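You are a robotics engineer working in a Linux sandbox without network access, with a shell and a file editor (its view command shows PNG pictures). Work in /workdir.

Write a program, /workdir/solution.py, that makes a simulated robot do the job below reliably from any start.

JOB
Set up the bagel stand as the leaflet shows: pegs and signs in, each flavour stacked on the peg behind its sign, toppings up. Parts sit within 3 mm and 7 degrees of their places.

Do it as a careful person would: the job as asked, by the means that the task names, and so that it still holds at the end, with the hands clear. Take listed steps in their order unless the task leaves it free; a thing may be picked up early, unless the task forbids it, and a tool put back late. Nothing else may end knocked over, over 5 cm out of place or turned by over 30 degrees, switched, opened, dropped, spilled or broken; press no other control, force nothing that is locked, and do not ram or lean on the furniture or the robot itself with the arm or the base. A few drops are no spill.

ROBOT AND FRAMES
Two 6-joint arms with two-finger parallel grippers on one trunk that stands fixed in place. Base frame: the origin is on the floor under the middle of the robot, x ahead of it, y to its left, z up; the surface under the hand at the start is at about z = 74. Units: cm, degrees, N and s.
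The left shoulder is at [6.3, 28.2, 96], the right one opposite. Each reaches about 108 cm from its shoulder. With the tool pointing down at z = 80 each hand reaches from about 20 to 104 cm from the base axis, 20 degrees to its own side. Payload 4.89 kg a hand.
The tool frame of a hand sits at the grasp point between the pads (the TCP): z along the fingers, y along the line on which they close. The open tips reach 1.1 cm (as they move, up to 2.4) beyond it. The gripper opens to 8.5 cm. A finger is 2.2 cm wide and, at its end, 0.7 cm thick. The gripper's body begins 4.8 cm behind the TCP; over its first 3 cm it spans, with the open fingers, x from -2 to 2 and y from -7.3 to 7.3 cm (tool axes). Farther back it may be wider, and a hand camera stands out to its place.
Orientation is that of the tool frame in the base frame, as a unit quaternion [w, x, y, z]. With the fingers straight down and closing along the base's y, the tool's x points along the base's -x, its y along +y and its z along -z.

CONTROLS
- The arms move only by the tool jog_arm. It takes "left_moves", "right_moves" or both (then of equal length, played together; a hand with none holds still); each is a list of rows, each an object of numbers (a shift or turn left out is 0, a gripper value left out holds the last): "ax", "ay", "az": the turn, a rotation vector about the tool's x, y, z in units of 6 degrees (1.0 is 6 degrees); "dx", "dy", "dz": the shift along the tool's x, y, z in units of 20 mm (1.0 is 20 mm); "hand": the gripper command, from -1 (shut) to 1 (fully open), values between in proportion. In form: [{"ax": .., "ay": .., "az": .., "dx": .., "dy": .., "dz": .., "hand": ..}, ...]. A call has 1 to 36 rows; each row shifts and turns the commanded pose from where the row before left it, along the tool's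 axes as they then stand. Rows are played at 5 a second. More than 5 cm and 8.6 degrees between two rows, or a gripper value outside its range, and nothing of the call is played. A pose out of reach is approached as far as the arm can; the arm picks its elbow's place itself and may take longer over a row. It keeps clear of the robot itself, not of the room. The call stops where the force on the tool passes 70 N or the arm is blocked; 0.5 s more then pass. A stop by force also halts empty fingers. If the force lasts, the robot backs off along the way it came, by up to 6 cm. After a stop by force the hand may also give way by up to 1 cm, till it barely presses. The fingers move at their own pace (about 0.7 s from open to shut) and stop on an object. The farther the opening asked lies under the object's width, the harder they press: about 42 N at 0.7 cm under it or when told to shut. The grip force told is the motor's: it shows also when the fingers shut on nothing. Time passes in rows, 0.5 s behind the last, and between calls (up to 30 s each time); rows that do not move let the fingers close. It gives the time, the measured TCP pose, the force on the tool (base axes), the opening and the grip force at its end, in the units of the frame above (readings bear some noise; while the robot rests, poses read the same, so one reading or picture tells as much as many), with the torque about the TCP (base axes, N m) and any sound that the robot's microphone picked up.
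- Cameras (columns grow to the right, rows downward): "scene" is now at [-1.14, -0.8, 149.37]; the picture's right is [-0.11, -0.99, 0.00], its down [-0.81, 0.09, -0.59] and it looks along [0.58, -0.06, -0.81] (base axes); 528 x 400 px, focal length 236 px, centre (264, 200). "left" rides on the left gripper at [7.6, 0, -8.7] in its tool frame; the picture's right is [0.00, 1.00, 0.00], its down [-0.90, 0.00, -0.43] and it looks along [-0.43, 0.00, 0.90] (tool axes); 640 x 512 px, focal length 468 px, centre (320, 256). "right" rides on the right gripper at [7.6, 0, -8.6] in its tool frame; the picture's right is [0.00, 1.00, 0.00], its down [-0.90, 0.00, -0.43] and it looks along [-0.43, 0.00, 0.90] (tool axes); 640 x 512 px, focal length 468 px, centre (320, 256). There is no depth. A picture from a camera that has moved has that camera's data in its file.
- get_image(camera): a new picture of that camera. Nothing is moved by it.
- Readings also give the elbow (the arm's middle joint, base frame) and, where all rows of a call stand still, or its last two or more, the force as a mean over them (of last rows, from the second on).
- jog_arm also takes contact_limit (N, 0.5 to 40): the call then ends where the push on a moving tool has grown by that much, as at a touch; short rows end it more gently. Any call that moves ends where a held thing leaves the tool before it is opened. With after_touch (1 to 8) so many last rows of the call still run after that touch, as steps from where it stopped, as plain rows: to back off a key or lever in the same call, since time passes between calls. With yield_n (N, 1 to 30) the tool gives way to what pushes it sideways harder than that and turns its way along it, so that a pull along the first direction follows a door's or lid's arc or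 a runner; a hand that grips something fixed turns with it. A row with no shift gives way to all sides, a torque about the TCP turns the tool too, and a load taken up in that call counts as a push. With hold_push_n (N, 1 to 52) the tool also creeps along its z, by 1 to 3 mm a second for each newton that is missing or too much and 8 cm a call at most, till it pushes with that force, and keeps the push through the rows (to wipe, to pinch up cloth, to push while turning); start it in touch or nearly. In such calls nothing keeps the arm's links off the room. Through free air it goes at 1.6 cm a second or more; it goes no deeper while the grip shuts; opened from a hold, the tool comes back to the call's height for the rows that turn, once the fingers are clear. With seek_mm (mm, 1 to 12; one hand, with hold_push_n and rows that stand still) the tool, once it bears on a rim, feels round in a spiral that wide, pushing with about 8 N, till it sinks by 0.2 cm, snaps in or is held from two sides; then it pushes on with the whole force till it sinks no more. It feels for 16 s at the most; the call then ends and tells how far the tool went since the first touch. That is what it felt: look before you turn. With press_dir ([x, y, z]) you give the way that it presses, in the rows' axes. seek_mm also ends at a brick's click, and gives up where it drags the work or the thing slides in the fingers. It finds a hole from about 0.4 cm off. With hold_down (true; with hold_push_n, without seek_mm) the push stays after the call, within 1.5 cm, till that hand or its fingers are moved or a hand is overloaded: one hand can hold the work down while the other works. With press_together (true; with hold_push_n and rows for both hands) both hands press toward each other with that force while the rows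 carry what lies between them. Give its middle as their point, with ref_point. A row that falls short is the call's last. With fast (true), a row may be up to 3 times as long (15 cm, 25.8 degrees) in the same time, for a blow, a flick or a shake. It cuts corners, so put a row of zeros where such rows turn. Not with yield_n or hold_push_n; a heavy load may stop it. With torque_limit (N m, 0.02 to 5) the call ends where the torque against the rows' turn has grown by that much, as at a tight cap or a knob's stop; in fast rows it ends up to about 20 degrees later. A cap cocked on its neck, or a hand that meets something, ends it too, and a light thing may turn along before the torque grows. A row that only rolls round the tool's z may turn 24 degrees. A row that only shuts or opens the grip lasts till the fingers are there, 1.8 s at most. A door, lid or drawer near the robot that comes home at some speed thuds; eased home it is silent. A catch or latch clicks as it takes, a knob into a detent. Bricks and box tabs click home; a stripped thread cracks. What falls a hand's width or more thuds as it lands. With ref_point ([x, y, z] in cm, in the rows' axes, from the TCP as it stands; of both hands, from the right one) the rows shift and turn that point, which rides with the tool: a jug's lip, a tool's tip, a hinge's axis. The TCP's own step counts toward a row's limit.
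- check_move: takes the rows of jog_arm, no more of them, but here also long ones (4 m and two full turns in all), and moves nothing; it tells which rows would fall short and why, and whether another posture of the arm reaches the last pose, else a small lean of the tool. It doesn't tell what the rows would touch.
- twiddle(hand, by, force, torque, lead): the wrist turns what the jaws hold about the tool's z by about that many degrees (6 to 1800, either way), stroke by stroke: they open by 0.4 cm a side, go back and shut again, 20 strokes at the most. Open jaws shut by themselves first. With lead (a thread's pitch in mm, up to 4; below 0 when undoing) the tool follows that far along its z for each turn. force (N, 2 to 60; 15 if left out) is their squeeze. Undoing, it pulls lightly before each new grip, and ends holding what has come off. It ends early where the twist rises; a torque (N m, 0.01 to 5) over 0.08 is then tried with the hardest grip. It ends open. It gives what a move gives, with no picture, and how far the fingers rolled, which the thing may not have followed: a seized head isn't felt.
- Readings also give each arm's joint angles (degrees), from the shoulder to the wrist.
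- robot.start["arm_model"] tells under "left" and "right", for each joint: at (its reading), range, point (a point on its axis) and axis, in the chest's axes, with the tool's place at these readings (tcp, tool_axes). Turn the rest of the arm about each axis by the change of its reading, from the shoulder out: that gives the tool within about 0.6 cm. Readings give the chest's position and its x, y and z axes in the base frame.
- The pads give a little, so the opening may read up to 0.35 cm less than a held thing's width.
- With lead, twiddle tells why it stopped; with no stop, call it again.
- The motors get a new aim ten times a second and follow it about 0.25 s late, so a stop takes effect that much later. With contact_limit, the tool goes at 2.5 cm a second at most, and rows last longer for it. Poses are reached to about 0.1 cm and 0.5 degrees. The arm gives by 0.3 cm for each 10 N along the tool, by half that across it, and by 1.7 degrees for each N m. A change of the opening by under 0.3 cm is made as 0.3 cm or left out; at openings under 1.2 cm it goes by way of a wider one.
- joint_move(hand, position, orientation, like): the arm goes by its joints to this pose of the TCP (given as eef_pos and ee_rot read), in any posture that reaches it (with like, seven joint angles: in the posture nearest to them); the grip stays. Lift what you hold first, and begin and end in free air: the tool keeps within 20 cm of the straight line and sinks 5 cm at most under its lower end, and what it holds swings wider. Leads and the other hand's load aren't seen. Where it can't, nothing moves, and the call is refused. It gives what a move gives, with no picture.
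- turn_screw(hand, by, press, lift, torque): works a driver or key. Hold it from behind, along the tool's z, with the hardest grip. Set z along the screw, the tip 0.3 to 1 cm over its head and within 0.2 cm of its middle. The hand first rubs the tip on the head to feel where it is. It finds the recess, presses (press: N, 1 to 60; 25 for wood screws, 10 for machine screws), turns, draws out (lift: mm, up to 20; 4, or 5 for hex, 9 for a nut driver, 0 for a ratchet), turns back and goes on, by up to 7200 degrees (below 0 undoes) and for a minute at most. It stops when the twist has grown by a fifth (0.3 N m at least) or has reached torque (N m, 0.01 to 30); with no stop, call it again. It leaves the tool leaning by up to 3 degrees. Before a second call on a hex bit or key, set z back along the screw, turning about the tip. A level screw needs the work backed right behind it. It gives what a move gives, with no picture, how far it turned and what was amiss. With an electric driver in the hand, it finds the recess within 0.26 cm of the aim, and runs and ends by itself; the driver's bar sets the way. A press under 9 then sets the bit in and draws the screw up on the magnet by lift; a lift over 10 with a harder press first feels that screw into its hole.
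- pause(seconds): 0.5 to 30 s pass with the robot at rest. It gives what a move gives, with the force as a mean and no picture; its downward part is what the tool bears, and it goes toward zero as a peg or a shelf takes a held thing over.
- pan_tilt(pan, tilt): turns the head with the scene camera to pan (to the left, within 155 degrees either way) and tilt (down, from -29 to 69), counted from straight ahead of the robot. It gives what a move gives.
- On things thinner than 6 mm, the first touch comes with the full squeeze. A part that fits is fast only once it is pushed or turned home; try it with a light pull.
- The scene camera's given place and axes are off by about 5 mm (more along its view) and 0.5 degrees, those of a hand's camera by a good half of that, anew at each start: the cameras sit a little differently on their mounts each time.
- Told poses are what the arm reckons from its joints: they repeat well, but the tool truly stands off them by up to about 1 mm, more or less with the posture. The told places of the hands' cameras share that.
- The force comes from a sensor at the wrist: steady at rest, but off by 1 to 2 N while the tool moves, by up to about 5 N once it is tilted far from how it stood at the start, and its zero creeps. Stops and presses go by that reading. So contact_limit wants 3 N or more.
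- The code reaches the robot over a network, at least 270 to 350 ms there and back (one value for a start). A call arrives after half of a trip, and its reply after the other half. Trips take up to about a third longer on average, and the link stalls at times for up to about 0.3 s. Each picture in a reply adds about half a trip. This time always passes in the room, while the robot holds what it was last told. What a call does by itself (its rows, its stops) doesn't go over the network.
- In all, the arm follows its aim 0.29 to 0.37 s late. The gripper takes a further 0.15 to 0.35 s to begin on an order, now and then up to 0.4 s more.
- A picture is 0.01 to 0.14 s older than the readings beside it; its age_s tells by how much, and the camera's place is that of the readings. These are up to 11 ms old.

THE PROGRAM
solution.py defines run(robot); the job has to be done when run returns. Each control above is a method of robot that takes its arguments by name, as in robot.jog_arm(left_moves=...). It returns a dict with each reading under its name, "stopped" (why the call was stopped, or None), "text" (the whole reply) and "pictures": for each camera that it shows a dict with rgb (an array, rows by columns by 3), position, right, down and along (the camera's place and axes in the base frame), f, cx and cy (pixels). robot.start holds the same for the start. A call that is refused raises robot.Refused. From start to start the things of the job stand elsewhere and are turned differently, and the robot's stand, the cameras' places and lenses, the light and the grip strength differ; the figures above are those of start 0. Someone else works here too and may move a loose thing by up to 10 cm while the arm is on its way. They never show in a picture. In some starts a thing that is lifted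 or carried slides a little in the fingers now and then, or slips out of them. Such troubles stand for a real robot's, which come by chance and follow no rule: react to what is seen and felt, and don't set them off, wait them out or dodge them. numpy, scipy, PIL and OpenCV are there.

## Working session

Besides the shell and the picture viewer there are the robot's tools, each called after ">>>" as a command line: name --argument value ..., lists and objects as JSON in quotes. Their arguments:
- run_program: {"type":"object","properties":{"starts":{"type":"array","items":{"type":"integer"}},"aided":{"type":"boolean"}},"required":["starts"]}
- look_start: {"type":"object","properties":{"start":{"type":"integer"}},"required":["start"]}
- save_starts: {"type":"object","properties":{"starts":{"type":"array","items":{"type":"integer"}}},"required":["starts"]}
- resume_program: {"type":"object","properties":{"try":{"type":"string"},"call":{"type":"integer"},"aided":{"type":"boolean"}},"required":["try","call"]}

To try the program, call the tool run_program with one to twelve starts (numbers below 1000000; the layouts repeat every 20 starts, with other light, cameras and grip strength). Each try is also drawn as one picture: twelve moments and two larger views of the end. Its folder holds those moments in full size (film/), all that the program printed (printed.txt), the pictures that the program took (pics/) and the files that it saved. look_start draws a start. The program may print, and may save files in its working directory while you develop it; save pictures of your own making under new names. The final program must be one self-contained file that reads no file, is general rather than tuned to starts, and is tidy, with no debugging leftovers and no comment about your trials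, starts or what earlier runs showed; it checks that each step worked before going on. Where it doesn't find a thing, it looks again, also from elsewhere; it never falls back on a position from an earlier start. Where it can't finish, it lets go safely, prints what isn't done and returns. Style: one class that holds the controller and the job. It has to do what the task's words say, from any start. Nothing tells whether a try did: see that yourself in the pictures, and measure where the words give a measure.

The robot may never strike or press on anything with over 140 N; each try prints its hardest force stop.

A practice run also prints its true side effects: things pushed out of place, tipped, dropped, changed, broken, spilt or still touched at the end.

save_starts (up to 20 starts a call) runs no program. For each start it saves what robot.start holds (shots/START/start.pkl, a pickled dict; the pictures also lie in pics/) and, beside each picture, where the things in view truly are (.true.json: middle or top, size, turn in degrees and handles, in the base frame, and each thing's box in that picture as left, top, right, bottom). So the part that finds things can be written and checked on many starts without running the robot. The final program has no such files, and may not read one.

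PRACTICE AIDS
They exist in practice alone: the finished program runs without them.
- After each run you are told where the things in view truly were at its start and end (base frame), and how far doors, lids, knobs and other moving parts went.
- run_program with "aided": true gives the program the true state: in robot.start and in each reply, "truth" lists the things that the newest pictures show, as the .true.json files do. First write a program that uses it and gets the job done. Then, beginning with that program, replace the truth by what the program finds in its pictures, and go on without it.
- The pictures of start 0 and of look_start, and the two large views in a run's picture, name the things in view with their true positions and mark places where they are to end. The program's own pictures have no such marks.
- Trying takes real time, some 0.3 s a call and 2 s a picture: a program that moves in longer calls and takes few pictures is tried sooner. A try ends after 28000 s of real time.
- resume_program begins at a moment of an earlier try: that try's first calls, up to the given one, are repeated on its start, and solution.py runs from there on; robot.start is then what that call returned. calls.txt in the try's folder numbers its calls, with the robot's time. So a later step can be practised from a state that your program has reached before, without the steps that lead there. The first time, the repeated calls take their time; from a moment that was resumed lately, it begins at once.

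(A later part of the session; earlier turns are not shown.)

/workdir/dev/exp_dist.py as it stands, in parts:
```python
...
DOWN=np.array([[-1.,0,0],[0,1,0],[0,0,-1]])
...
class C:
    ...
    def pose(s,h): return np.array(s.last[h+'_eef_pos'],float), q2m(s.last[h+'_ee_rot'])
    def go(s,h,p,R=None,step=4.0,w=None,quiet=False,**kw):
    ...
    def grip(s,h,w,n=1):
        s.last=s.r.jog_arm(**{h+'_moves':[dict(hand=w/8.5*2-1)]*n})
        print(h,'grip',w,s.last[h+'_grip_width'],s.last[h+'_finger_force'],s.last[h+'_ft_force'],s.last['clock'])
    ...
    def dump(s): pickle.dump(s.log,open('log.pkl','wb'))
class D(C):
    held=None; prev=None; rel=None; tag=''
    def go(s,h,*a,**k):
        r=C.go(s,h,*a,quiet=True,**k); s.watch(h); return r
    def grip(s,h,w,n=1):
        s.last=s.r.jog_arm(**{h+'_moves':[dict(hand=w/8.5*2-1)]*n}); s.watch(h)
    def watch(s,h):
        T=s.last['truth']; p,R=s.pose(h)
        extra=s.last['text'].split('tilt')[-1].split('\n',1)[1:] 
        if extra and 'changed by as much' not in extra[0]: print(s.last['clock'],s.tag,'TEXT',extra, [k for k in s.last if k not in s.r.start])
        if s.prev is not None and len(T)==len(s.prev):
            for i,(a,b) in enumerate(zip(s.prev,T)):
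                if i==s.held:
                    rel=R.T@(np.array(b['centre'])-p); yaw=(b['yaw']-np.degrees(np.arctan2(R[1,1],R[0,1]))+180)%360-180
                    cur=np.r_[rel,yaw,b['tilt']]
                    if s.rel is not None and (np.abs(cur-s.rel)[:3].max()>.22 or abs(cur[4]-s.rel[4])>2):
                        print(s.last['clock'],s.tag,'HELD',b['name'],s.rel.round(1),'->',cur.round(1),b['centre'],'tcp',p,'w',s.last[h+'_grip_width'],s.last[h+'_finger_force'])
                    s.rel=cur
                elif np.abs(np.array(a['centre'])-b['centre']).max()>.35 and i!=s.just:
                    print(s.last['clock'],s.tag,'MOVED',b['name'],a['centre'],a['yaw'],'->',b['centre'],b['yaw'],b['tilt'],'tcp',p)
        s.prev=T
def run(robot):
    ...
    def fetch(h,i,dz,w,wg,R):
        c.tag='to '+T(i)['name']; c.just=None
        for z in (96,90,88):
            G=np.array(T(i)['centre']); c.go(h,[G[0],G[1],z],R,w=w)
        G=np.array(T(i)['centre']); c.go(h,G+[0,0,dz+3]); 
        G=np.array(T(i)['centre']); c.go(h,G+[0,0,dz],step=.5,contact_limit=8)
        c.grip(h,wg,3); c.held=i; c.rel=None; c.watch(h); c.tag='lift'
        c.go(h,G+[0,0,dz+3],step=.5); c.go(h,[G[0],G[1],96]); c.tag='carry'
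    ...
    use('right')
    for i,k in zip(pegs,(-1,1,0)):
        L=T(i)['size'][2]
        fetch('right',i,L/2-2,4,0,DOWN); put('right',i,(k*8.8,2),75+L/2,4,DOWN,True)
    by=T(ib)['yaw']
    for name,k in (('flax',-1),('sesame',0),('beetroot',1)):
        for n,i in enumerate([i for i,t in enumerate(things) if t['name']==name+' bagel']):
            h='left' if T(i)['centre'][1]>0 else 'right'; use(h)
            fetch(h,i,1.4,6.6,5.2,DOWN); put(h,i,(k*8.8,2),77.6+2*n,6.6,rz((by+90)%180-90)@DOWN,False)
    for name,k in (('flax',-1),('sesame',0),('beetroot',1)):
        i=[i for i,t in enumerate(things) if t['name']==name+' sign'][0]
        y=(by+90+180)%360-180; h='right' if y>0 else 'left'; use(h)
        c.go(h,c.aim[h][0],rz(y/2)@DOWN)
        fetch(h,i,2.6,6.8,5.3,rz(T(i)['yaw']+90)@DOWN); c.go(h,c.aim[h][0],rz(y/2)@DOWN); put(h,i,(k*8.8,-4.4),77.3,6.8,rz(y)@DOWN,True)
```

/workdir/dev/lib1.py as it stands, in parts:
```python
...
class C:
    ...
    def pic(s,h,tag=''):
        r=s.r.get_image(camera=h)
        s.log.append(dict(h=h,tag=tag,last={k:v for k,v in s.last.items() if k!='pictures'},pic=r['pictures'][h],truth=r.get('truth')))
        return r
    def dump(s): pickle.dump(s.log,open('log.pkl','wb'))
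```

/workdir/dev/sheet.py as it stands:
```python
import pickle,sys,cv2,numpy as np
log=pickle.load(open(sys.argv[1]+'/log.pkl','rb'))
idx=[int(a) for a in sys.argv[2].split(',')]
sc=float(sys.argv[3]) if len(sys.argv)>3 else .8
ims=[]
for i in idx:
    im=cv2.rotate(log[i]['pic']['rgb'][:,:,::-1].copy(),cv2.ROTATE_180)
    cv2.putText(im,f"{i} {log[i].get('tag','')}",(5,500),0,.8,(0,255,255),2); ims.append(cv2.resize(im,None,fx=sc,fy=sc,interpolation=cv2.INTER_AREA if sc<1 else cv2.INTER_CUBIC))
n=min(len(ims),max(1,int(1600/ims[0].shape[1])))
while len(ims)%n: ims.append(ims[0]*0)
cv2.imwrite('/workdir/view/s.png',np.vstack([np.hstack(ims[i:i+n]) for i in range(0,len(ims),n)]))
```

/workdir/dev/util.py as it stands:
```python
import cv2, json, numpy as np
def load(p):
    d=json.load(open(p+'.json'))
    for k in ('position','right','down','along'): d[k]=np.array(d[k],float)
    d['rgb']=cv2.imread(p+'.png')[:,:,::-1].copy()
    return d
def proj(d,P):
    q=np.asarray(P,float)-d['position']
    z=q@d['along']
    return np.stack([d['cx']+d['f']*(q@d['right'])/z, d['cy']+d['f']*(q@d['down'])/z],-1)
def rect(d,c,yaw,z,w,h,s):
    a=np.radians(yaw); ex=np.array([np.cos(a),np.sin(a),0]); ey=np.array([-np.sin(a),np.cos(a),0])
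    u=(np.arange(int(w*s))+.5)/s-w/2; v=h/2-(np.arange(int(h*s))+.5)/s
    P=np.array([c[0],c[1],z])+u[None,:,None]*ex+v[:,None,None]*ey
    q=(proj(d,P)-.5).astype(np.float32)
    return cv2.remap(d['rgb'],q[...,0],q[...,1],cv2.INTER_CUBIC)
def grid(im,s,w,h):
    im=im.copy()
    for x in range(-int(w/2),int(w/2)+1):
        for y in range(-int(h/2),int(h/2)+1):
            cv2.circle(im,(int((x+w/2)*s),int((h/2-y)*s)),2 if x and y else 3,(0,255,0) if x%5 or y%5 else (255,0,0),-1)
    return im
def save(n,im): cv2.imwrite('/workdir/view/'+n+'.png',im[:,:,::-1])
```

```bash
cd /workdir; grep -v 'grip 6.6' runs/009_start0/printed.txt | head -42| cut -c1-170; python3 dev/sheet.py runs/009_start0 0,1,2,3,6,7,12,13 0.6
```

```text
## flax bagel [55.9 19.8 75.4] q [0] -86.0
left grip 0 4.05 37.1 [-0.6, 0.1, 2.9] 9.5
left grip 5.2 5.25 0.0 [-0.2, 0.3, 0.4] 13.8
[5.3, 5.6, 2.0]
## flax bagel [42.3 26.7 75.4] s [5.2, 4.9, 4.5, 4.2] -16.0
left grip 5.2 5.28 1.6 [-0.5, -0.6, 0.1] 27.0
left grip 4.9 5.07 8.9 [-0.4, -0.3, 0.3] 29.6
left grip 4.5 4.8 16.5 [-1.0, -0.2, 3.8] 31.4
left grip 4.2 4.59 19.9 [-1.1, -0.1, 3.2] 33.2
left grip 5.2 5.25 0.0 [0.0, -0.5, 0.1] 37.2
[5.3, 5.6, 2.0]
## flax bagel [ 64.8 -27.9  75.4] q [4.9] 62.0
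right grip 4.9 5.16 11.4 [0.0, 0.3, 0.5] 51.1
right grip 5.2 5.31 3.3 [0.2, 0.2, 1.2] 55.2
[5.3, 5.6, 2.0]
## sesame bagel [38.5 18.5 75.4] s [5.2, 4.9, 4.5, 4.1, 3.8] -61.0
left grip 5.2 5.67 2.4 [-0.2, -0.2, 0.2] 68.5
left grip 4.9 5.04 4.6 [-0.4, 0.2, 1.1] 70.0
left grip 4.5 4.89 16.1 [-0.3, 0.0, 1.1] 72.0
left grip 4.1 4.53 18.3 [-0.7, 0.6, 3.3] 74.8
left grip 3.8 4.23 23.0 [-0.8, 0.2, 3.3] 77.5
left grip 5.2 5.16 0.0 [-0.6, 0.1, 0.7] 82.0
[5.3, 5.6, 2.0]
## sesame bagel [50.9 27.4 75.4] q [4.6] 9.0
left grip 4.6 4.95 19.7 [-0.2, -0.2, 0.9] 95.7
left grip 5.2 5.25 1.2 [-0.1, -0.1, 0.7] 99.8
[5.3, 5.6, 2.0]
## sesame bagel [ 56.3 -29.9  75.4] p 6 87.0
right grip 0 0.0 32.2 [-0.5, 0.3, -0.3] 110.2
[ 56.25 -28.06  78.7 ] [-0.2, 0.2, 2.6]
[5.3, 5.6, 2.0]
## sesame bagel [ 53.6 -38.4  75.4] p 15 157.0
right grip 0 0.0 34.1 [-0.8, 0.5, -0.2] 120.8
[ 53.65 -36.65  78.69] [0.4, 0.6, 2.2]
[5.3, 5.6, 2.0]
## beetroot bagel [47.2 19.2 75.4] d 10 -36.0
left grip 5.2 5.4 5.1 [-0.4, 0.1, 1.1] 134.4
left grip 5.2 5.4 4.7 [-0.2, 0.0, 1.1] 135.6
left grip 7 6.99 0.0 [-0.4, 0.1, -0.3] 139.8
left grip 7 6.99 0.1 [-0.2, 0.2, -0.2] 140.9
: [-6.1, 54.2]
{'name': 'beetroot bagel', 'centre': [47.2, 19.2, 75.4], 'size': [5.3, 5.6, 2.0], 'yaw': -36.0, 'tilt': 0, 'foot_top_z': [74.4, 76.4]}
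```

```bash
cd /workdir; awk '$2>176 && $2<192' runs/007_start4/calls.txt; cat dev/lib1.py > solution.py; cat >> solution.py <<'E'
def run(robot):
    c=C(robot); h='right'
    print(robot.start['text'].split('right_eef')[1][:300], robot.start['stopped'])
    c.pic(h)
    for i in range(3):
        c.last=robot.pause(seconds=.5); print(c.last[h+'_grip_width'],c.last[h+'_finger_force'],c.last[h+'_ft_force'])
    c.dump()
E
```

```text
79 177.6 s jog_arm
80 179.1 s jog_arm
81 180.3 s jog_arm
82 182.0 s jog_arm
83 184.3 s jog_arm
84 186.8 s jog_arm
85 189.1 s jog_arm
86 191.2 s jog_arm
```

>>> resume_program --try "007_start4" --call 83

```text
start 4: the program ran to its end; ended at 189 s after 4 calls; force stops 0; side effects: stand sheet1 is still touched; picture: runs/010_start4/film.png
truly, at the start (base frame, cm): marble stand base middle [46.5, 0.8, 75.3], turned -3.0 degrees; short peg middle [73.7, 4.1, 79.2], turned -94.0 degrees; flax sign middle [68.7, -4.5, 76.9], turned -94.0 degrees; flax bagel middle [56.1, 24.1, 75.4], turned -103.0 degrees; flax bagel middle [45.1, 34.6, 75.4], turned -33.0 degrees; flax bagel middle [65.4, -23.6, 75.4], turned 68.0 degrees; long peg middle [73.1, -4.9, 80.2], turned -94.0 degrees; sesame sign middle [70.0, 13.4, 76.9], turned -94.0 degrees; sesame bagel middle [39.1, 27.9, 75.4], turned -78.0 degrees; sesame bagel middle [53.6, 32.8, 75.4], turned -8.0 degrees; sesame bagel middle [57.2, -26.4, 75.4], turned 93.0 degrees; sesame bagel middle [55.4, -35.2, 75.4], turned 163.0 degrees; short peg middle [74.3, 13.1, 79.2], turned -94.0 degrees; beetroot sign middle [69.3, 4.4, 76.9], turned -94.0 degrees; beetroot bagel middle [47.7, 26.1, 75.4], turned -53.0 degrees; beetroot bagel middle [48.9, -29.1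, 75.4], turned 48.0 degrees
truly, at the end (base frame, cm): marble stand base middle [46.5, 0.8, 75.3], turned -3.0 degrees; short peg middle [55.4, 2.4, 79.6], turned -100.0 degrees; flax sign middle [68.7, -4.5, 76.9], turned -94.0 degrees; flax bagel middle [37.8, 3.2, 77.6], turned -105.0 degrees; flax bagel middle [37.7, 3.3, 79.6], turned -31.0 degrees; flax bagel middle [65.4, -23.6, 75.4], turned 68.0 degrees; long peg middle [46.6, 2.8, 80.6], turned -94.0 degrees; sesame sign middle [69.9, 13.5, 76.9], turned -94.0 degrees; sesame bagel middle [39.1, 27.9, 75.4], turned -78.0 degrees; sesame bagel middle [53.6, 32.8, 75.4], turned -8.0 degrees; sesame bagel middle [57.2, -26.4, 75.4], turned 93.0 degrees; sesame bagel middle [55.4, -35.2, 75.4], turned 163.0 degrees; short peg middle [37.8, 3.2, 79.6], turned -94.0 degrees; beetroot sign middle [69.3, 4.5, 76.9], turned -94.0 degrees; beetroot bagel middle [47.7, 26.1, 75.4], turned -53.0 degrees; beetroot bagel middle [48.9, -29.1, 75.4], turned 48.0 degrees
_pos: [65.27, -23.58, 76.64]
right_ee_rot: [0.0, -0.002, 1.0, 0.001]
right_ft_force: [-0.2, 0.2, 0.3]
right_torque: [-0.06, -0.03, 0.01]
right_grip_width: 6.64
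right_finger_force: 0.1
right_joint angles: [4.7, 35.9, 0.0, 103.2, 139.0, 89.9, 4.5]
right_elbow: [30.79, -39.2, 130.41]
right joints allow None
6.64 0.0 [-0.1, 0.1, 0.2]
6.64 0.1 [-0.1, 0.2, 0.2]
6.64 0.0 [-0.2, 0.4, 0.2]
```

>>> resume_program --try "007_start4" --call 84

```text
start 4: the program ran to its end; ended at 192 s after 4 calls; force stops 0; side effects: stand flax2 broken; picture: runs/011_start4/film.png
truly, at the start (base frame, cm): marble stand base middle [46.5, 0.8, 75.3], turned -3.0 degrees; short peg middle [73.7, 4.1, 79.2], turned -94.0 degrees; flax sign middle [68.7, -4.5, 76.9], turned -94.0 degrees; flax bagel middle [56.1, 24.1, 75.4], turned -103.0 degrees; flax bagel middle [45.1, 34.6, 75.4], turned -33.0 degrees; flax bagel middle [65.4, -23.6, 75.4], turned 68.0 degrees; long peg middle [73.1, -4.9, 80.2], turned -94.0 degrees; sesame sign middle [70.0, 13.4, 76.9], turned -94.0 degrees; sesame bagel middle [39.1, 27.9, 75.4], turned -78.0 degrees; sesame bagel middle [53.6, 32.8, 75.4], turned -8.0 degrees; sesame bagel middle [57.2, -26.4, 75.4], turned 93.0 degrees; sesame bagel middle [55.4, -35.2, 75.4], turned 163.0 degrees; short peg middle [74.3, 13.1, 79.2], turned -94.0 degrees; beetroot sign middle [69.3, 4.4, 76.9], turned -94.0 degrees; beetroot bagel middle [47.7, 26.1, 75.4], turned -53.0 degrees; beetroot bagel middle [48.9, -29.1, 75.4], turned 48.0 degrees
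truly, at the end (base frame, cm): marble stand base middle [46.5, 0.8, 75.3], turned -3.0 degrees; short peg middle [55.4, 2.4, 79.6], turned -100.0 degrees; flax sign middle [68.7, -4.5, 76.9], turned -94.0 degrees; flax bagel middle [37.8, 3.2, 77.6], turned -105.0 degrees; flax bagel middle [37.7, 3.3, 79.6], turned -31.0 degrees; flax bagel middle [65.4, -23.6, 75.4], turned 68.0 degrees; long peg middle [46.6, 2.8, 80.6], turned -94.0 degrees; sesame sign middle [69.9, 13.5, 76.9], turned -94.0 degrees; sesame bagel middle [39.1, 27.9, 75.4], turned -78.0 degrees; sesame bagel middle [53.6, 32.8, 75.4], turned -8.0 degrees; sesame bagel middle [57.2, -26.4, 75.4], turned 93.0 degrees; sesame bagel middle [55.4, -35.2, 75.4], turned 163.0 degrees; short peg middle [37.8, 3.2, 79.6], turned -94.0 degrees; beetroot sign middle [69.3, 4.5, 76.9], turned -94.0 degrees; beetroot bagel middle [47.7, 26.1, 75.4], turned -53.0 degrees; beetroot bagel middle [48.9, -29.1, 75.4], turned 48.0 degrees
_pos: [65.25, -23.55, 76.62]
right_ee_rot: [0.0, -0.002, 1.0, 0.002]
right_ft_force: [-0.6, 0.3, 0.0]
right_mean force: [-0.44, 0.24, 1.04]
right_torque: [-0.06, -0.08, 0.0]
right_grip_width: 5.48
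right_finger_force: 1.6
right_joint angles: [4.7, 35.9, 0.0, 103.2, 139.0, 89.8, 4.5]
right_elbow: [30. stopped in row 3 (right hand): the held thing left the tool; the commanded pose is now the measured one
5.24 0.0 [-0.8, 0.2, 0.1]
5.24 0.0 [-0.6, 0.3, 0.1]
5.24 0.1 [-0.6, 0.5, 0.3]
```

```bash
cd /workdir/dev; python3 - <<'E'
from util import *
import pickle
a=pickle.load(open('../runs/010_start4/log.pkl','rb'))[0]['pic']['rgb'][::-1,::-1]
b=pickle.load(open('../runs/011_start4/log.pkl','rb'))[0]['pic']['rgb'][::-1,::-1]
d=load('../runs/003_start0/pics/022_right')
d['position']=d['position']-0.192*d['right']-0.143*d['down']-0.763*d['along']
r=grid(rect(d,[56,-33.5],-78+90,75.2,32,22,40),40,32,22)
save('r',np.vstack([np.hstack([a,b])[:330],r]))
E
```

```text
(no output)
```

View /workdir/view/r.png

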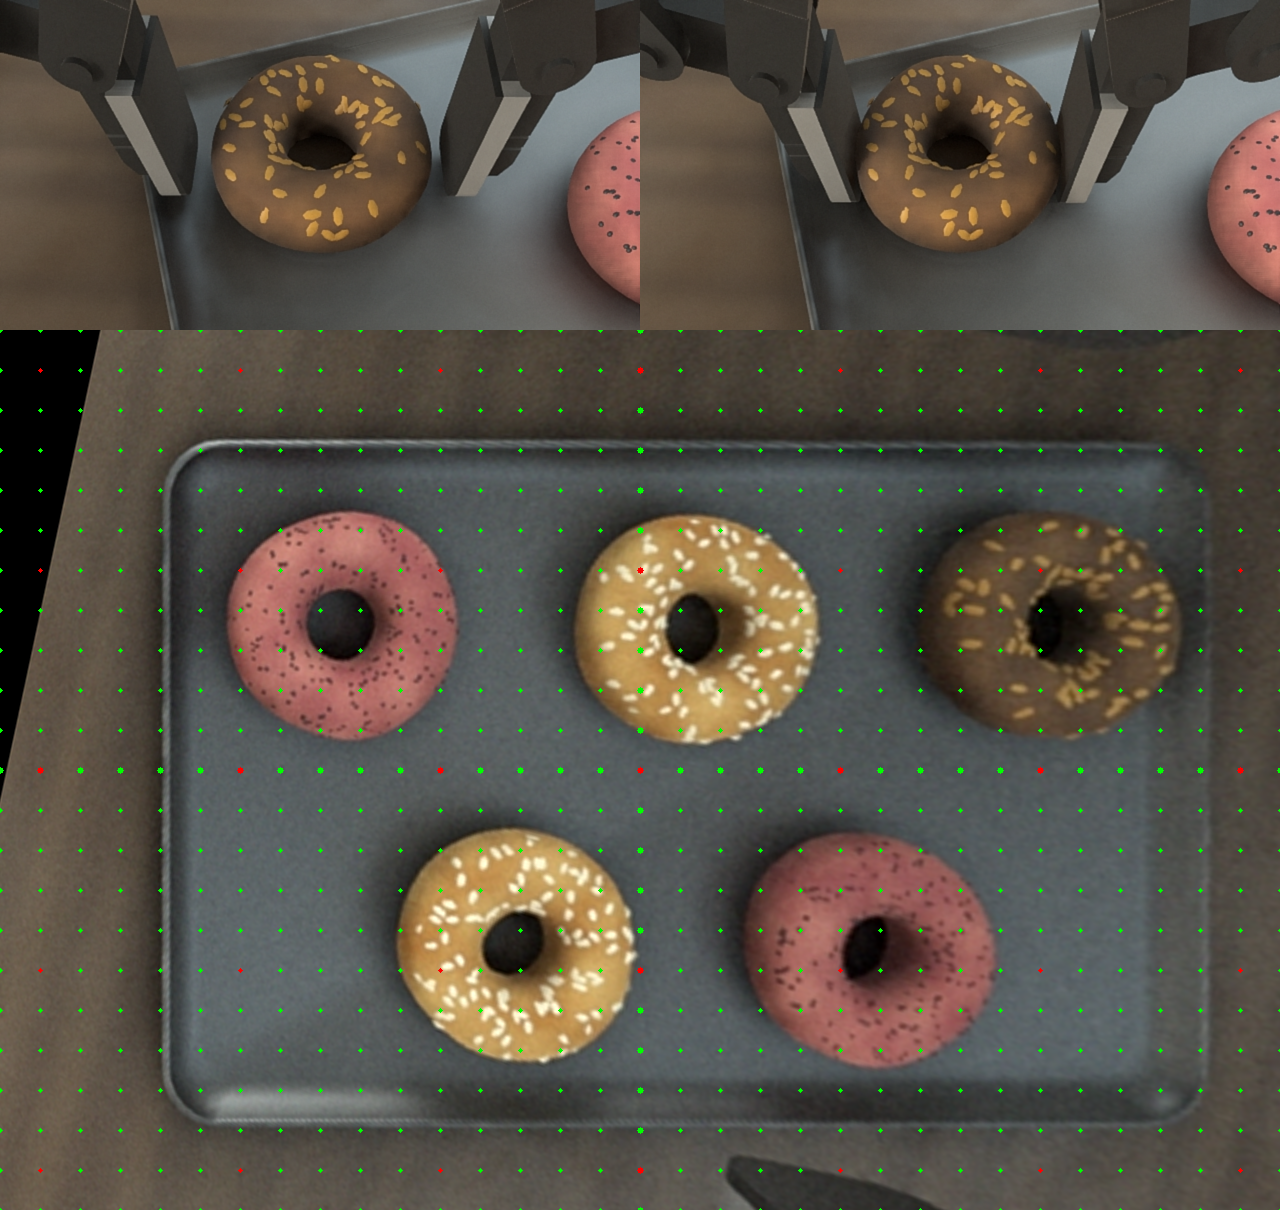

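```bash
cd /workdir; python3 - <<'E'
s=open('dev/exp_dist.py').read()
s=s.replace("""class D(C):""","""import builtins
LOG=open('ev.txt','w')
def print(*a): builtins.print(*a,file=LOG,flush=True)
class D(C):""")
s=s.replace("""r=C.go(s,h,*a,quiet=True,**k); s.watch(h); return r""","""r=C.go(s,h,*a,quiet=True,**k)
        if np.linalg.norm(s.pose(h)[0]-s.aim[h][0])>.15 and not r['stopped']: s.aim[h]=s.pose(h)
        s.watch(h); return r""")
s=s.replace("""        if extra and 'changed by as much' not in extra[0]: print(s.last['clock'],s.tag,'TEXT',extra, [k for k in s.last if k not in s.r.start])""",
"""        if extra and 'changed by as much' not in extra[0] and not(s.tag.startswith('to') and 'left the tool' in extra[0]): print(s.last['clock'],s.tag,'TEXT',extra[0][:100], [k for k in s.last if k not in s.r.start and 'joints' not in k and 'stopped' not in k and 'mean' not in k])""")
s=s.replace("""        c.grip(h,wg,3); c.held=i;""","""        c.grip(h,wg,5)
        if 'bagel' in T(i)['name']:
            hist=[]
            for k in range(4):
                c.grip(h,wg,3); f=c.last[h+'_finger_force']; hist.append((round(wg,2),c.last[h+'_grip_width'],f))
                if f>2.5: break
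                c.grip(h,wg+.5,3); wg-=.15; c.grip(h,wg,3)
            print('   g',h,T(i)['name'],hist)
        c.held=i;""")
s=s.replace("fetch(h,i,1.4,6.6,5.2,DOWN)","fetch(h,i,1.55,6.6,5.25,DOWN)")
open('solution.py','w').write(s)
E
```

```text
(no output)
```

>>> run_program --starts '[1,7,8,9,10,11,12,13]' --aided true

```text
start 1: the program ran to its end; ended at 522 s after 259 calls; force stops 0; side effects: none; picture: runs/012_start1/film.png
truly, at the start (base frame, cm): marble stand base middle [46.4, -3.2, 75.3], turned -176.0 degrees; short peg middle [68.3, 0.5, 79.2], turned -90.0 degrees; flax sign middle [63.9, -8.5, 76.9], turned -90.0 degrees; flax bagel middle [64.0, 22.3, 75.4], turned -117.0 degrees; flax bagel middle [55.9, 35.3, 75.4], turned -47.0 degrees; flax bagel middle [63.2, -21.4, 75.4], turned 70.0 degrees; long peg middle [68.3, -8.5, 80.2], turned -90.0 degrees; sesame sign middle [63.9, 9.5, 76.9], turned -90.0 degrees; sesame bagel middle [48.5, 30.1, 75.4], turned -92.0 degrees; sesame bagel middle [63.7, 31.5, 75.4], turned -22.0 degrees; sesame bagel middle [55.1, -24.4, 75.4], turned 95.0 degrees; sesame bagel middle [53.6, -33.3, 75.4], turned 165.0 degrees; short peg middle [68.3, 9.5, 79.2], turned -90.0 degrees; beetroot sign middle [63.9, 0.5, 76.9], turned -90.0 degrees; beetroot bagel middle [56.3, 26.3, 75.4], turned -67.0 degrees; beetroot bagel middle [46.8, -27.3, 75.4], turned 50.0 degrees
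truly, at the end (base frame, cm): marble stand base middle [46.4, -3.2, 75.3], turned -176.0 degrees; short peg middle [37.7, -5.8, 79.6], turned -90.0 degrees; flax bagel middle [55.4, -4.6, 77.6], turned -114.0 degrees; flax bagel middle [55.3, -4.5, 79.6], turned -44.0 degrees; flax bagel middle [55.4, -4.6, 81.6], turned 74.0 degrees; sesame sign middle [46.1, 1.1, 77.3], turned -176.0 degrees; sesame bagel middle [46.6, -5.2, 77.6], turned -85.0 degrees; sesame bagel middle [46.6, -5.2, 79.6], turned -16.0 degrees; sesame bagel middle [46.7, -5.2, 81.6], turned 98.0 degrees; sesame bagel middle [46.5, -5.2, 83.6], turned 168.0 degrees; short peg middle [55.3, -4.6, 79.6], turned -90.0 degrees; beetroot sign middle [37.3, 0.5, 77.3], turned -176.0 degrees; beetroot bagel middle [37.8, -5.7, 77.6], turned -62.0 degrees; beetroot bagel middle [37.9, -5.8, 79.6], turned 55.0 degrees; beetroot bagel middle [61.8, -30.4, 75.4], turned 120.0 degrees; small baking tray middle [56.4, -28.1, 74.6], turned -70.0 degrees

start 7: the program ran to its end; ended at 546 s after 258 calls; force stops 0; side effects: none; picture: runs/012_start7/film.png
truly, at the start (base frame, cm): marble stand base middle [44.8, -5.7, 75.3], turned 55.0 degrees; short peg middle [69.9, -7.4, 79.2], turned -96.0 degrees; flax sign middle [64.5, -15.9, 76.9], turned -96.0 degrees; flax bagel middle [59.4, 20.7, 75.4], turned -82.0 degrees; flax bagel middle [45.4, 26.7, 75.4], turned -12.0 degrees; flax bagel middle [66.9, -32.1, 75.4], turned 41.0 degrees; long peg middle [68.9, -16.4, 80.2], turned -96.0 degrees; sesame sign middle [66.4, 2.0, 76.9], turned -96.0 degrees; sesame bagel middle [42.2, 18.3, 75.4], turned -57.0 degrees; sesame bagel middle [54.0, 28.0, 75.4], turned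 13.0 degrees; sesame bagel middle [58.3, -30.8, 75.4], turned 66.0 degrees; sesame bagel middle [52.7, -37.8, 75.4], turned 136.0 degrees; short peg middle [70.8, 1.5, 79.2], turned -96.0 degrees; beetroot sign middle [65.5, -7.0, 76.9], turned -96.0 degrees; beetroot bagel middle [50.8, 19.6, 75.4], turned -32.0 degrees; beetroot bagel middle [49.7, -29.3, 75.4], turned 21.0 degrees
truly, at the end (base frame, cm): marble stand base middle [44.8, -5.7, 75.3], turned 55.0 degrees; short peg middle [59.6, -5.5, 74.6], turned -141.0 degrees; flax sign middle [43.3, -15.4, 77.3], turned 55.0 degrees; flax bagel middle [38.1, -11.9, 77.6], turned -28.0 degrees; flax bagel middle [38.1, -11.8, 79.6], turned 41.0 degrees; flax bagel middle [38.1, -11.8, 81.6], turned 96.0 degrees; long peg middle [43.1, -4.5, 80.6], turned -96.0 degrees; sesame sign middle [53.2, -9.8, 74.2], turned 94.0 degrees; sesame bagel middle [43.0, -4.4, 77.6], turned 3.0 degrees; sesame bagel middle [43.0, -4.2, 79.6], turned 73.0 degrees; sesame bagel middle [45.5, -9.1, 77.6], turned 115.0 degrees; sesame bagel middle [43.0, -4.4, 81.6], turned -168.0 degrees; short peg middle [38.1, -11.7, 79.6], turned -99.0 degrees; beetroot sign middle [53.5, -1.0, 77.3], turned 55.0 degrees; beetroot bagel middle [48.3, 2.7, 77.6], turned 23.0 degrees; beetroot bagel middle [48.2, 2.6, 79.6], turned 75.0 degrees

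start 8: the program ran to its end; ended at 500 s after 253 calls; force stops 0; side effects: none; picture: runs/012_start8/film.png
truly, at the start (base frame, cm): marble stand base middle [54.8, 1.9, 75.3], turned 177.0 degrees; short peg middle [84.3, -0.3, 79.2], turned -101.0 degrees; flax sign middle [78.3, -8.3, 76.9], turned -101.0 degrees; flax bagel middle [82.1, 23.7, 75.4], turned -81.0 degrees; flax bagel middle [68.0, 29.5, 75.4], turned -11.0 degrees; flax bagel middle [69.3, -21.3, 75.4], turned 72.0 degrees; long peg middle [82.6, -9.1, 80.2], turned -101.0 degrees; sesame sign middle [81.7, 9.4, 76.9], turned -101.0 degrees; sesame bagel middle [64.9, 21.0, 75.4], turned -56.0 degrees; sesame bagel middle [76.5, 30.9, 75.4], turned 14.0 degrees; sesame bagel middle [61.3, -24.7, 75.4], turned 97.0 degrees; sesame bagel middle [60.2, -33.5, 75.4], turned 167.0 degrees; short peg middle [86.0, 8.6, 79.2], turned -101.0 degrees; beetroot sign middle [80.0, 0.5, 76.9], turned -101.0 degrees; beetroot bagel middle [73.5, 22.5, 75.4], turned -31.0 degrees; beetroot bagel middle [53.2, -27.8, 75.4], turned 52.0 degrees
truly, at the end (base frame, cm): marble stand base middle [54.8, 1.9, 75.3], turned 177.0 degrees; short peg middle [45.9, 0.4, 79.6], turned -101.0 degrees; flax sign middle [63.8, 5.9, 77.3], turned 177.0 degrees; flax bagel middle [63.4, -0.5, 77.6], turned -85.0 degrees; flax bagel middle [63.6, -0.5, 79.6], turned -15.0 degrees; flax bagel middle [63.5, -0.6, 81.6], turned 64.0 degrees; sesame sign middle [55.1, 6.2, 77.3], turned 177.0 degrees; sesame bagel middle [54.8, -0.1, 77.6], turned -57.0 degrees; sesame bagel middle [54.7, -0.1, 79.6], turned 12.0 degrees; sesame bagel middle [54.8, -0.1, 81.6], turned 93.0 degrees;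 sesame bagel middle [54.7, 0.0, 83.6], turned 164.0 degrees; short peg middle [86.0, 8.6, 79.2], turned -101.0 degrees; beetroot sign middle [46.3, 6.8, 77.3], turned 177.0 degrees; beetroot bagel middle [45.8, 0.3, 77.6], turned -33.0 degrees; beetroot bagel middle [45.9, 0.3, 79.6], turned 51.0 degrees; beetroot bagel middle [68.2, -30.8, 75.4], turned 123.0 degrees

start 9: the program ran to its end; ended at 518 s after 252 calls; force stops 0; side effects: none; picture: runs/012_start9/film.png
truly, at the start (base frame, cm): marble stand base middle [46.6, -6.0, 75.3], turned -39.0 degrees; short peg middle [74.1, -7.9, 79.2], turned -91.0 degrees; flax sign middle [69.6, -16.8, 76.9], turned -91.0 degrees; flax bagel middle [73.7, 23.2, 75.4], turned -71.0 degrees; flax bagel middle [58.7, 26.3, 75.4], turned -1.0 degrees; flax bagel middle [61.3, -29.9, 75.4], turned 40.0 degrees; long peg middle [74.0, -16.9, 80.2], turned -91.0 degrees; sesame sign middle [69.8, 1.2, 76.9], turned -91.0 degrees; sesame bagel middle [57.3, 17.5, 75.4], turned -46.0 degrees; sesame bagel middle [66.9, 29.3, 75.4], turned 24.0 degrees; sesame bagel middle [52.7, -28.5, 75.4], turned 65.0 degrees; sesame bagel middle [47.0, -35.4, 75.4], turned 135.0 degrees; short peg middle [74.2, 1.1, 79.2], turned -91.0 degrees; beetroot sign middle [69.7, -7.8, 76.9], turned -91.0 degrees; beetroot bagel middle [65.5, 20.4, 75.4], turned -21.0 degrees; beetroot bagel middle [44.2, -26.8, 75.4], turned 20.0 degrees
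truly, at the end (base frame, cm): marble stand base middle [46.6, -6.0, 75.3], turned -39.0 degrees; short peg middle [54.8, -10.0, 79.6], turned -91.0 degrees; flax sign middle [37.0, -3.9, 77.3], turned -39.0 degrees; flax bagel middle [41.1, 1.2, 77.6], turned -110.0 degrees; flax bagel middle [41.0, 1.1, 79.6], turned -40.0 degrees; flax bagel middle [41.0, 1.1, 81.6], turned 1.0 degrees; long peg middle [47.9, -4.4, 80.6], turned -91.0 degrees; sesame sign middle [43.9, -9.4, 77.3], turned -39.0 degrees; sesame bagel middle [47.9, -4.4, 77.6], turned -86.0 degrees; sesame bagel middle [47.8, -4.5, 79.6], turned -16.0 degrees; sesame bagel middle [52.7, -28.5, 75.4], turned 63.0 degrees; sesame bagel middle [48.1, -4.3, 81.6], turned 96.0 degrees; short peg middle [41.1, 1.1, 79.6], turned -77.0 degrees; beetroot sign middle [50.8, -15.0, 77.3], turned -39.0 degrees; beetroot bagel middle [54.7, -10.0, 77.6], turned -58.0 degrees; beetroot bagel middle [54.8, -9.9, 79.6], turned -20.0 degrees

start 10: the program ran to its end; ended at 510 s after 251 calls; force stops 0; side effects: none; picture: runs/012_start10/film.png
truly, at the start (base frame, cm): marble stand base middle [48.7, -6.1, 75.3], turned 171.0 degrees; short peg middle [73.9, 3.7, 79.2], turned -99.0 degrees; flax sign middle [68.3, -4.5, 76.9], turned -99.0 degrees; flax bagel middle [58.1, 19.4, 75.4], turned -97.0 degrees; flax bagel middle [46.0, 28.8, 75.4], turned -27.0 degrees; flax bagel middle [65.4, -26.1, 75.4], turned 49.0 degrees; long peg middle [72.6, -5.2, 80.2], turned -99.0 degrees; sesame sign middle [70.9, 13.3, 76.9], turned -99.0 degrees; sesame bagel middle [40.8, 21.5, 75.4], turned -72.0 degrees; sesame bagel middle [54.7, 27.9, 75.4], turned -2.0 degrees; sesame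 bagel middle [56.7, -26.0, 75.4], turned 74.0 degrees; sesame bagel middle [52.2, -33.7, 75.4], turned 144.0 degrees; short peg middle [75.3, 12.6, 79.2], turned -99.0 degrees; beetroot sign middle [69.6, 4.4, 76.9], turned -99.0 degrees; beetroot bagel middle [49.5, 20.6, 75.4], turned -47.0 degrees; beetroot bagel middle [48.0, -25.8, 75.4], turned 29.0 degrees
truly, at the end (base frame, cm): marble stand base middle [48.7, -6.1, 75.3], turned 171.0 degrees; short peg middle [39.7, -6.6, 79.6], turned -99.0 degrees; flax bagel middle [58.4, 21.7, 75.4], turned -90.0 degrees; flax bagel middle [57.1, -9.4, 79.6], turned 42.0 degrees; sesame sign middle [49.3, -1.7, 77.3], turned 171.0 degrees; sesame bagel middle [48.5, -8.0, 77.6], turned -82.0 degrees; sesame bagel middle [48.4, -8.0, 79.6], turned -16.0 degrees; sesame bagel middle [48.4, -8.0, 81.6], turned 65.0 degrees; sesame bagel middle [48.4, -8.1, 83.6], turned 139.0 degrees; short peg middle [57.0, -9.5, 79.6], turned -99.0 degrees; beetroot sign middle [40.6, -0.3, 77.3], turned 171.0 degrees; beetroot bagel middle [47.0, 12.8, 75.0], turned -79.0 degrees; beetroot bagel middle [39.8, -6.6, 77.6], turned 19.0 degrees; beetroot bagel middle [60.9, -34.0, 75.4], turned 99.0 degrees; small baking tray middle [50.0, 24.0, 74.6], turned -98.0 degrees; small baking tray middle [56.7, -29.9, 74.6], turned -91.0 degrees

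start 11: the program ran to its end; ended at 542 s after 258 calls; force stops 0; side effects: none; picture: runs/012_start11/film.png
truly, at the start (base frame, cm): marble stand base middle [40.7, -10.0, 75.3], turned -180.0 degrees; short peg middle [65.5, -11.9, 79.2], turned -95.0 degrees; flax sign middle [60.3, -20.4, 76.9], turned -95.0 degrees; flax bagel middle [67.2, 17.4, 75.4], turned -71.0 degrees; flax bagel middle [52.2, 20.5, 75.4], turned -1.0 degrees; flax bagel middle [64.5, -31.5, 75.4], turned 60.0 degrees; long peg middle [64.7, -20.8, 80.2], turned -95.0 degrees; sesame sign middle [61.9, -2.5, 76.9], turned -95.0 degrees; sesame bagel middle [50.8, 11.6, 75.4], turned -46.0 degrees; sesame bagel middle [60.4, 23.5, 75.4], turned 24.0 degrees; sesame bagel middle [55.9, -33.1, 75.4], turned 85.0 degrees; sesame bagel middle [52.9, -41.5, 75.4], turned 155.0 degrees; short peg middle [66.3, -2.9, 79.2], turned -95.0 degrees; beetroot sign middle [61.1, -11.5, 76.9], turned -95.0 degrees; beetroot bagel middle [58.9, 14.6, 75.4], turned -21.0 degrees; beetroot bagel middle [47.3, -34.4, 75.4], turned 40.0 degrees
truly, at the end (base frame, cm): marble stand base middle [40.7, -10.0, 75.3], turned -180.0 degrees; flax bagel middle [49.5, -12.1, 77.6], turned -70.0 degrees; flax bagel middle [49.6, -12.0, 79.6], turned -1.0 degrees; sesame sign middle [40.7, -5.6, 77.3], turned -180.0 degrees; sesame bagel middle [40.7, -11.9, 77.6], turned -47.0 degrees; sesame bagel middle [40.6, -12.1, 79.6], turned 23.0 degrees; sesame bagel middle [40.7, -12.0, 81.6], turned 86.0 degrees; sesame bagel middle [40.7, -11.9, 83.6], turned 156.0 degrees; short peg middle [49.5, -12.0, 79.6], turned -95.0 degrees; beetroot bagel middle [32.0, -11.9, 77.6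], turned -19.0 degrees; beetroot bagel middle [31.9, -12.1, 79.6], turned 40.0 degrees; beetroot bagel middle [61.5, -40.1, 75.4], turned 110.0 degrees; small baking tray middle [56.6, -36.9, 74.6], turned -80.0 degrees; parts rack middle [63.3, -11.7, 74.9], turned -95.0 degrees; small baking tray middle [57.7, 18.3, 74.6], turned -71.0 degrees

start 12: the program ran to its end; ended at 510 s after 248 calls; force stops 0; side effects: none; picture: runs/012_start12/film.png
truly, at the start (base frame, cm): marble stand base middle [50.2, -10.5, 75.3], turned 53.0 degrees; short peg middle [73.9, -11.0, 79.2], turned -86.0 degrees; flax sign middle [70.2, -20.4, 76.9], turned -86.0 degrees; flax bagel middle [70.9, 10.4, 75.4], turned -98.0 degrees; flax bagel middle [59.1, 20.2, 75.4], turned -28.0 degrees; flax bagel middle [61.1, -35.8, 75.4], turned 40.0 degrees; long peg middle [74.6, -20.0, 80.2], turned -86.0 degrees; sesame sign middle [68.8, -2.4, 76.9], turned -86.0 degrees; sesame bagel middle [53.7, 13.0, 75.4], turned -73.0 degrees; sesame bagel middle [67.7, 19.0, 75.4], turned -3.0 degrees; sesame bagel middle [52.5, -34.4, 75.4], turned 65.0 degrees; sesame bagel middle [46.8, -41.3, 75.4], turned 135.0 degrees; short peg middle [73.2, -2.1, 79.2], turned -86.0 degrees; beetroot sign middle [69.5, -11.4, 76.9], turned -86.0 degrees; beetroot bagel middle [62.3, 11.8, 75.4], turned -48.0 degrees; beetroot bagel middle [44.0, -32.8, 75.4], turned 20.0 degrees
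truly, at the end (base frame, cm): marble stand base middle [50.2, -10.5, 75.3], turned 53.0 degrees; short peg middle [53.9, -2.4, 79.6], turned -85.0 degrees; flax sign middle [48.4, -20.2, 77.3], turned 53.0 degrees; flax bagel middle [43.3, -16.2, 77.6], turned -44.0 degrees; flax bagel middle [43.3, -16.3, 79.6], turned 25.0 degrees; flax bagel middle [43.4, -16.4, 81.6], turned 93.0 degrees; long peg middle [48.6, -9.3, 80.6], turned -85.0 degrees; sesame sign middle [53.7, -13.2, 77.3], turned 53.0 degrees; sesame bagel middle [48.6, -9.4, 77.6], turned -21.0 degrees; sesame bagel middle [48.7, -9.3, 79.6], turned 49.0 degrees; sesame bagel middle [48.6, -9.2, 81.6], turned 114.0 degrees; sesame bagel middle [48.6, -9.3, 83.6], turned -172.0 degrees; short peg middle [43.3, -16.3, 79.6], turned -85.0 degrees; beetroot sign middle [59.1, -6.1, 77.3], turned 53.0 degrees; beetroot bagel middle [53.8, -2.2, 77.6], turned 2.0 degrees; beetroot bagel middle [54.0, -2.3, 79.6], turned 72.0 degrees

start 13: the program ran to its end; ended at 516 s after 252 calls; force stops 0; side effects: none; picture: runs/012_start13/film.png
truly, at the start (base frame, cm): marble stand base middle [43.6, 3.5, 75.3], turned 8.0 degrees; short peg middle [68.3, 2.6, 79.2], turned -83.0 degrees; flax sign middle [65.1, -6.9, 76.9], turned -83.0 degrees; flax bagel middle [62.8, 22.6, 75.4], turned -93.0 degrees; flax bagel middle [50.1, 31.1, 75.4], turned -23.0 degrees; flax bagel middle [71.8, -20.9, 75.4], turned 76.0 degrees; long peg middle [69.4, -6.4, 80.2], turned -83.0 degrees; sesame sign middle [62.9, 11.0, 76.9], turned -83.0 degrees; sesame bagel middle [45.4, 23.4, 75.4], turned -68.0 degrees; sesame bagel middle [58.7, 30.8, 75.4], turned 2.0 degrees; sesame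 bagel middle [64.0, -24.8, 75.4], turned 101.0 degrees; sesame bagel middle [63.5, -33.8, 75.4], turned 171.0 degrees; short peg middle [67.2, 11.5, 79.2], turned -83.0 degrees; beetroot sign middle [64.0, 2.0, 76.9], turned -83.0 degrees; beetroot bagel middle [54.1, 23.1, 75.4], turned -43.0 degrees; beetroot bagel middle [56.2, -28.6, 75.4], turned 56.0 degrees
truly, at the end (base frame, cm): marble stand base middle [43.6, 3.5, 75.3], turned 8.0 degrees; short peg middle [52.0, 6.7, 79.6], turned -83.0 degrees; flax sign middle [35.5, -2.1, 77.3], turned 8.0 degrees; flax bagel middle [34.6, 4.1, 77.6], turned -83.0 degrees; flax bagel middle [34.7, 4.2, 79.6], turned -13.0 degrees; flax bagel middle [44.6, -2.0, 77.6], turned 123.0 degrees; long peg middle [43.3, 5.5, 80.6], turned -83.0 degrees; sesame sign middle [44.0, 1.0, 78.2], turned 4.0 degrees; sesame bagel middle [43.4, 5.4, 77.6], turned -59.0 degrees; sesame bagel middle [43.3, 5.4, 79.6], turned 13.0 degrees; sesame bagel middle [43.4, 5.5, 81.6], turned 104.0 degrees; sesame bagel middle [43.3, 5.4, 83.6], turned 178.0 degrees; short peg middle [34.6, 4.3, 79.6], turned -83.0 degrees; beetroot sign middle [52.9, 0.4, 77.3], turned 8.0 degrees; beetroot bagel middle [52.1, 6.8, 77.6], turned -35.0 degrees; beetroot bagel middle [52.2, 6.7, 79.6], turned 62.0 degrees
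```

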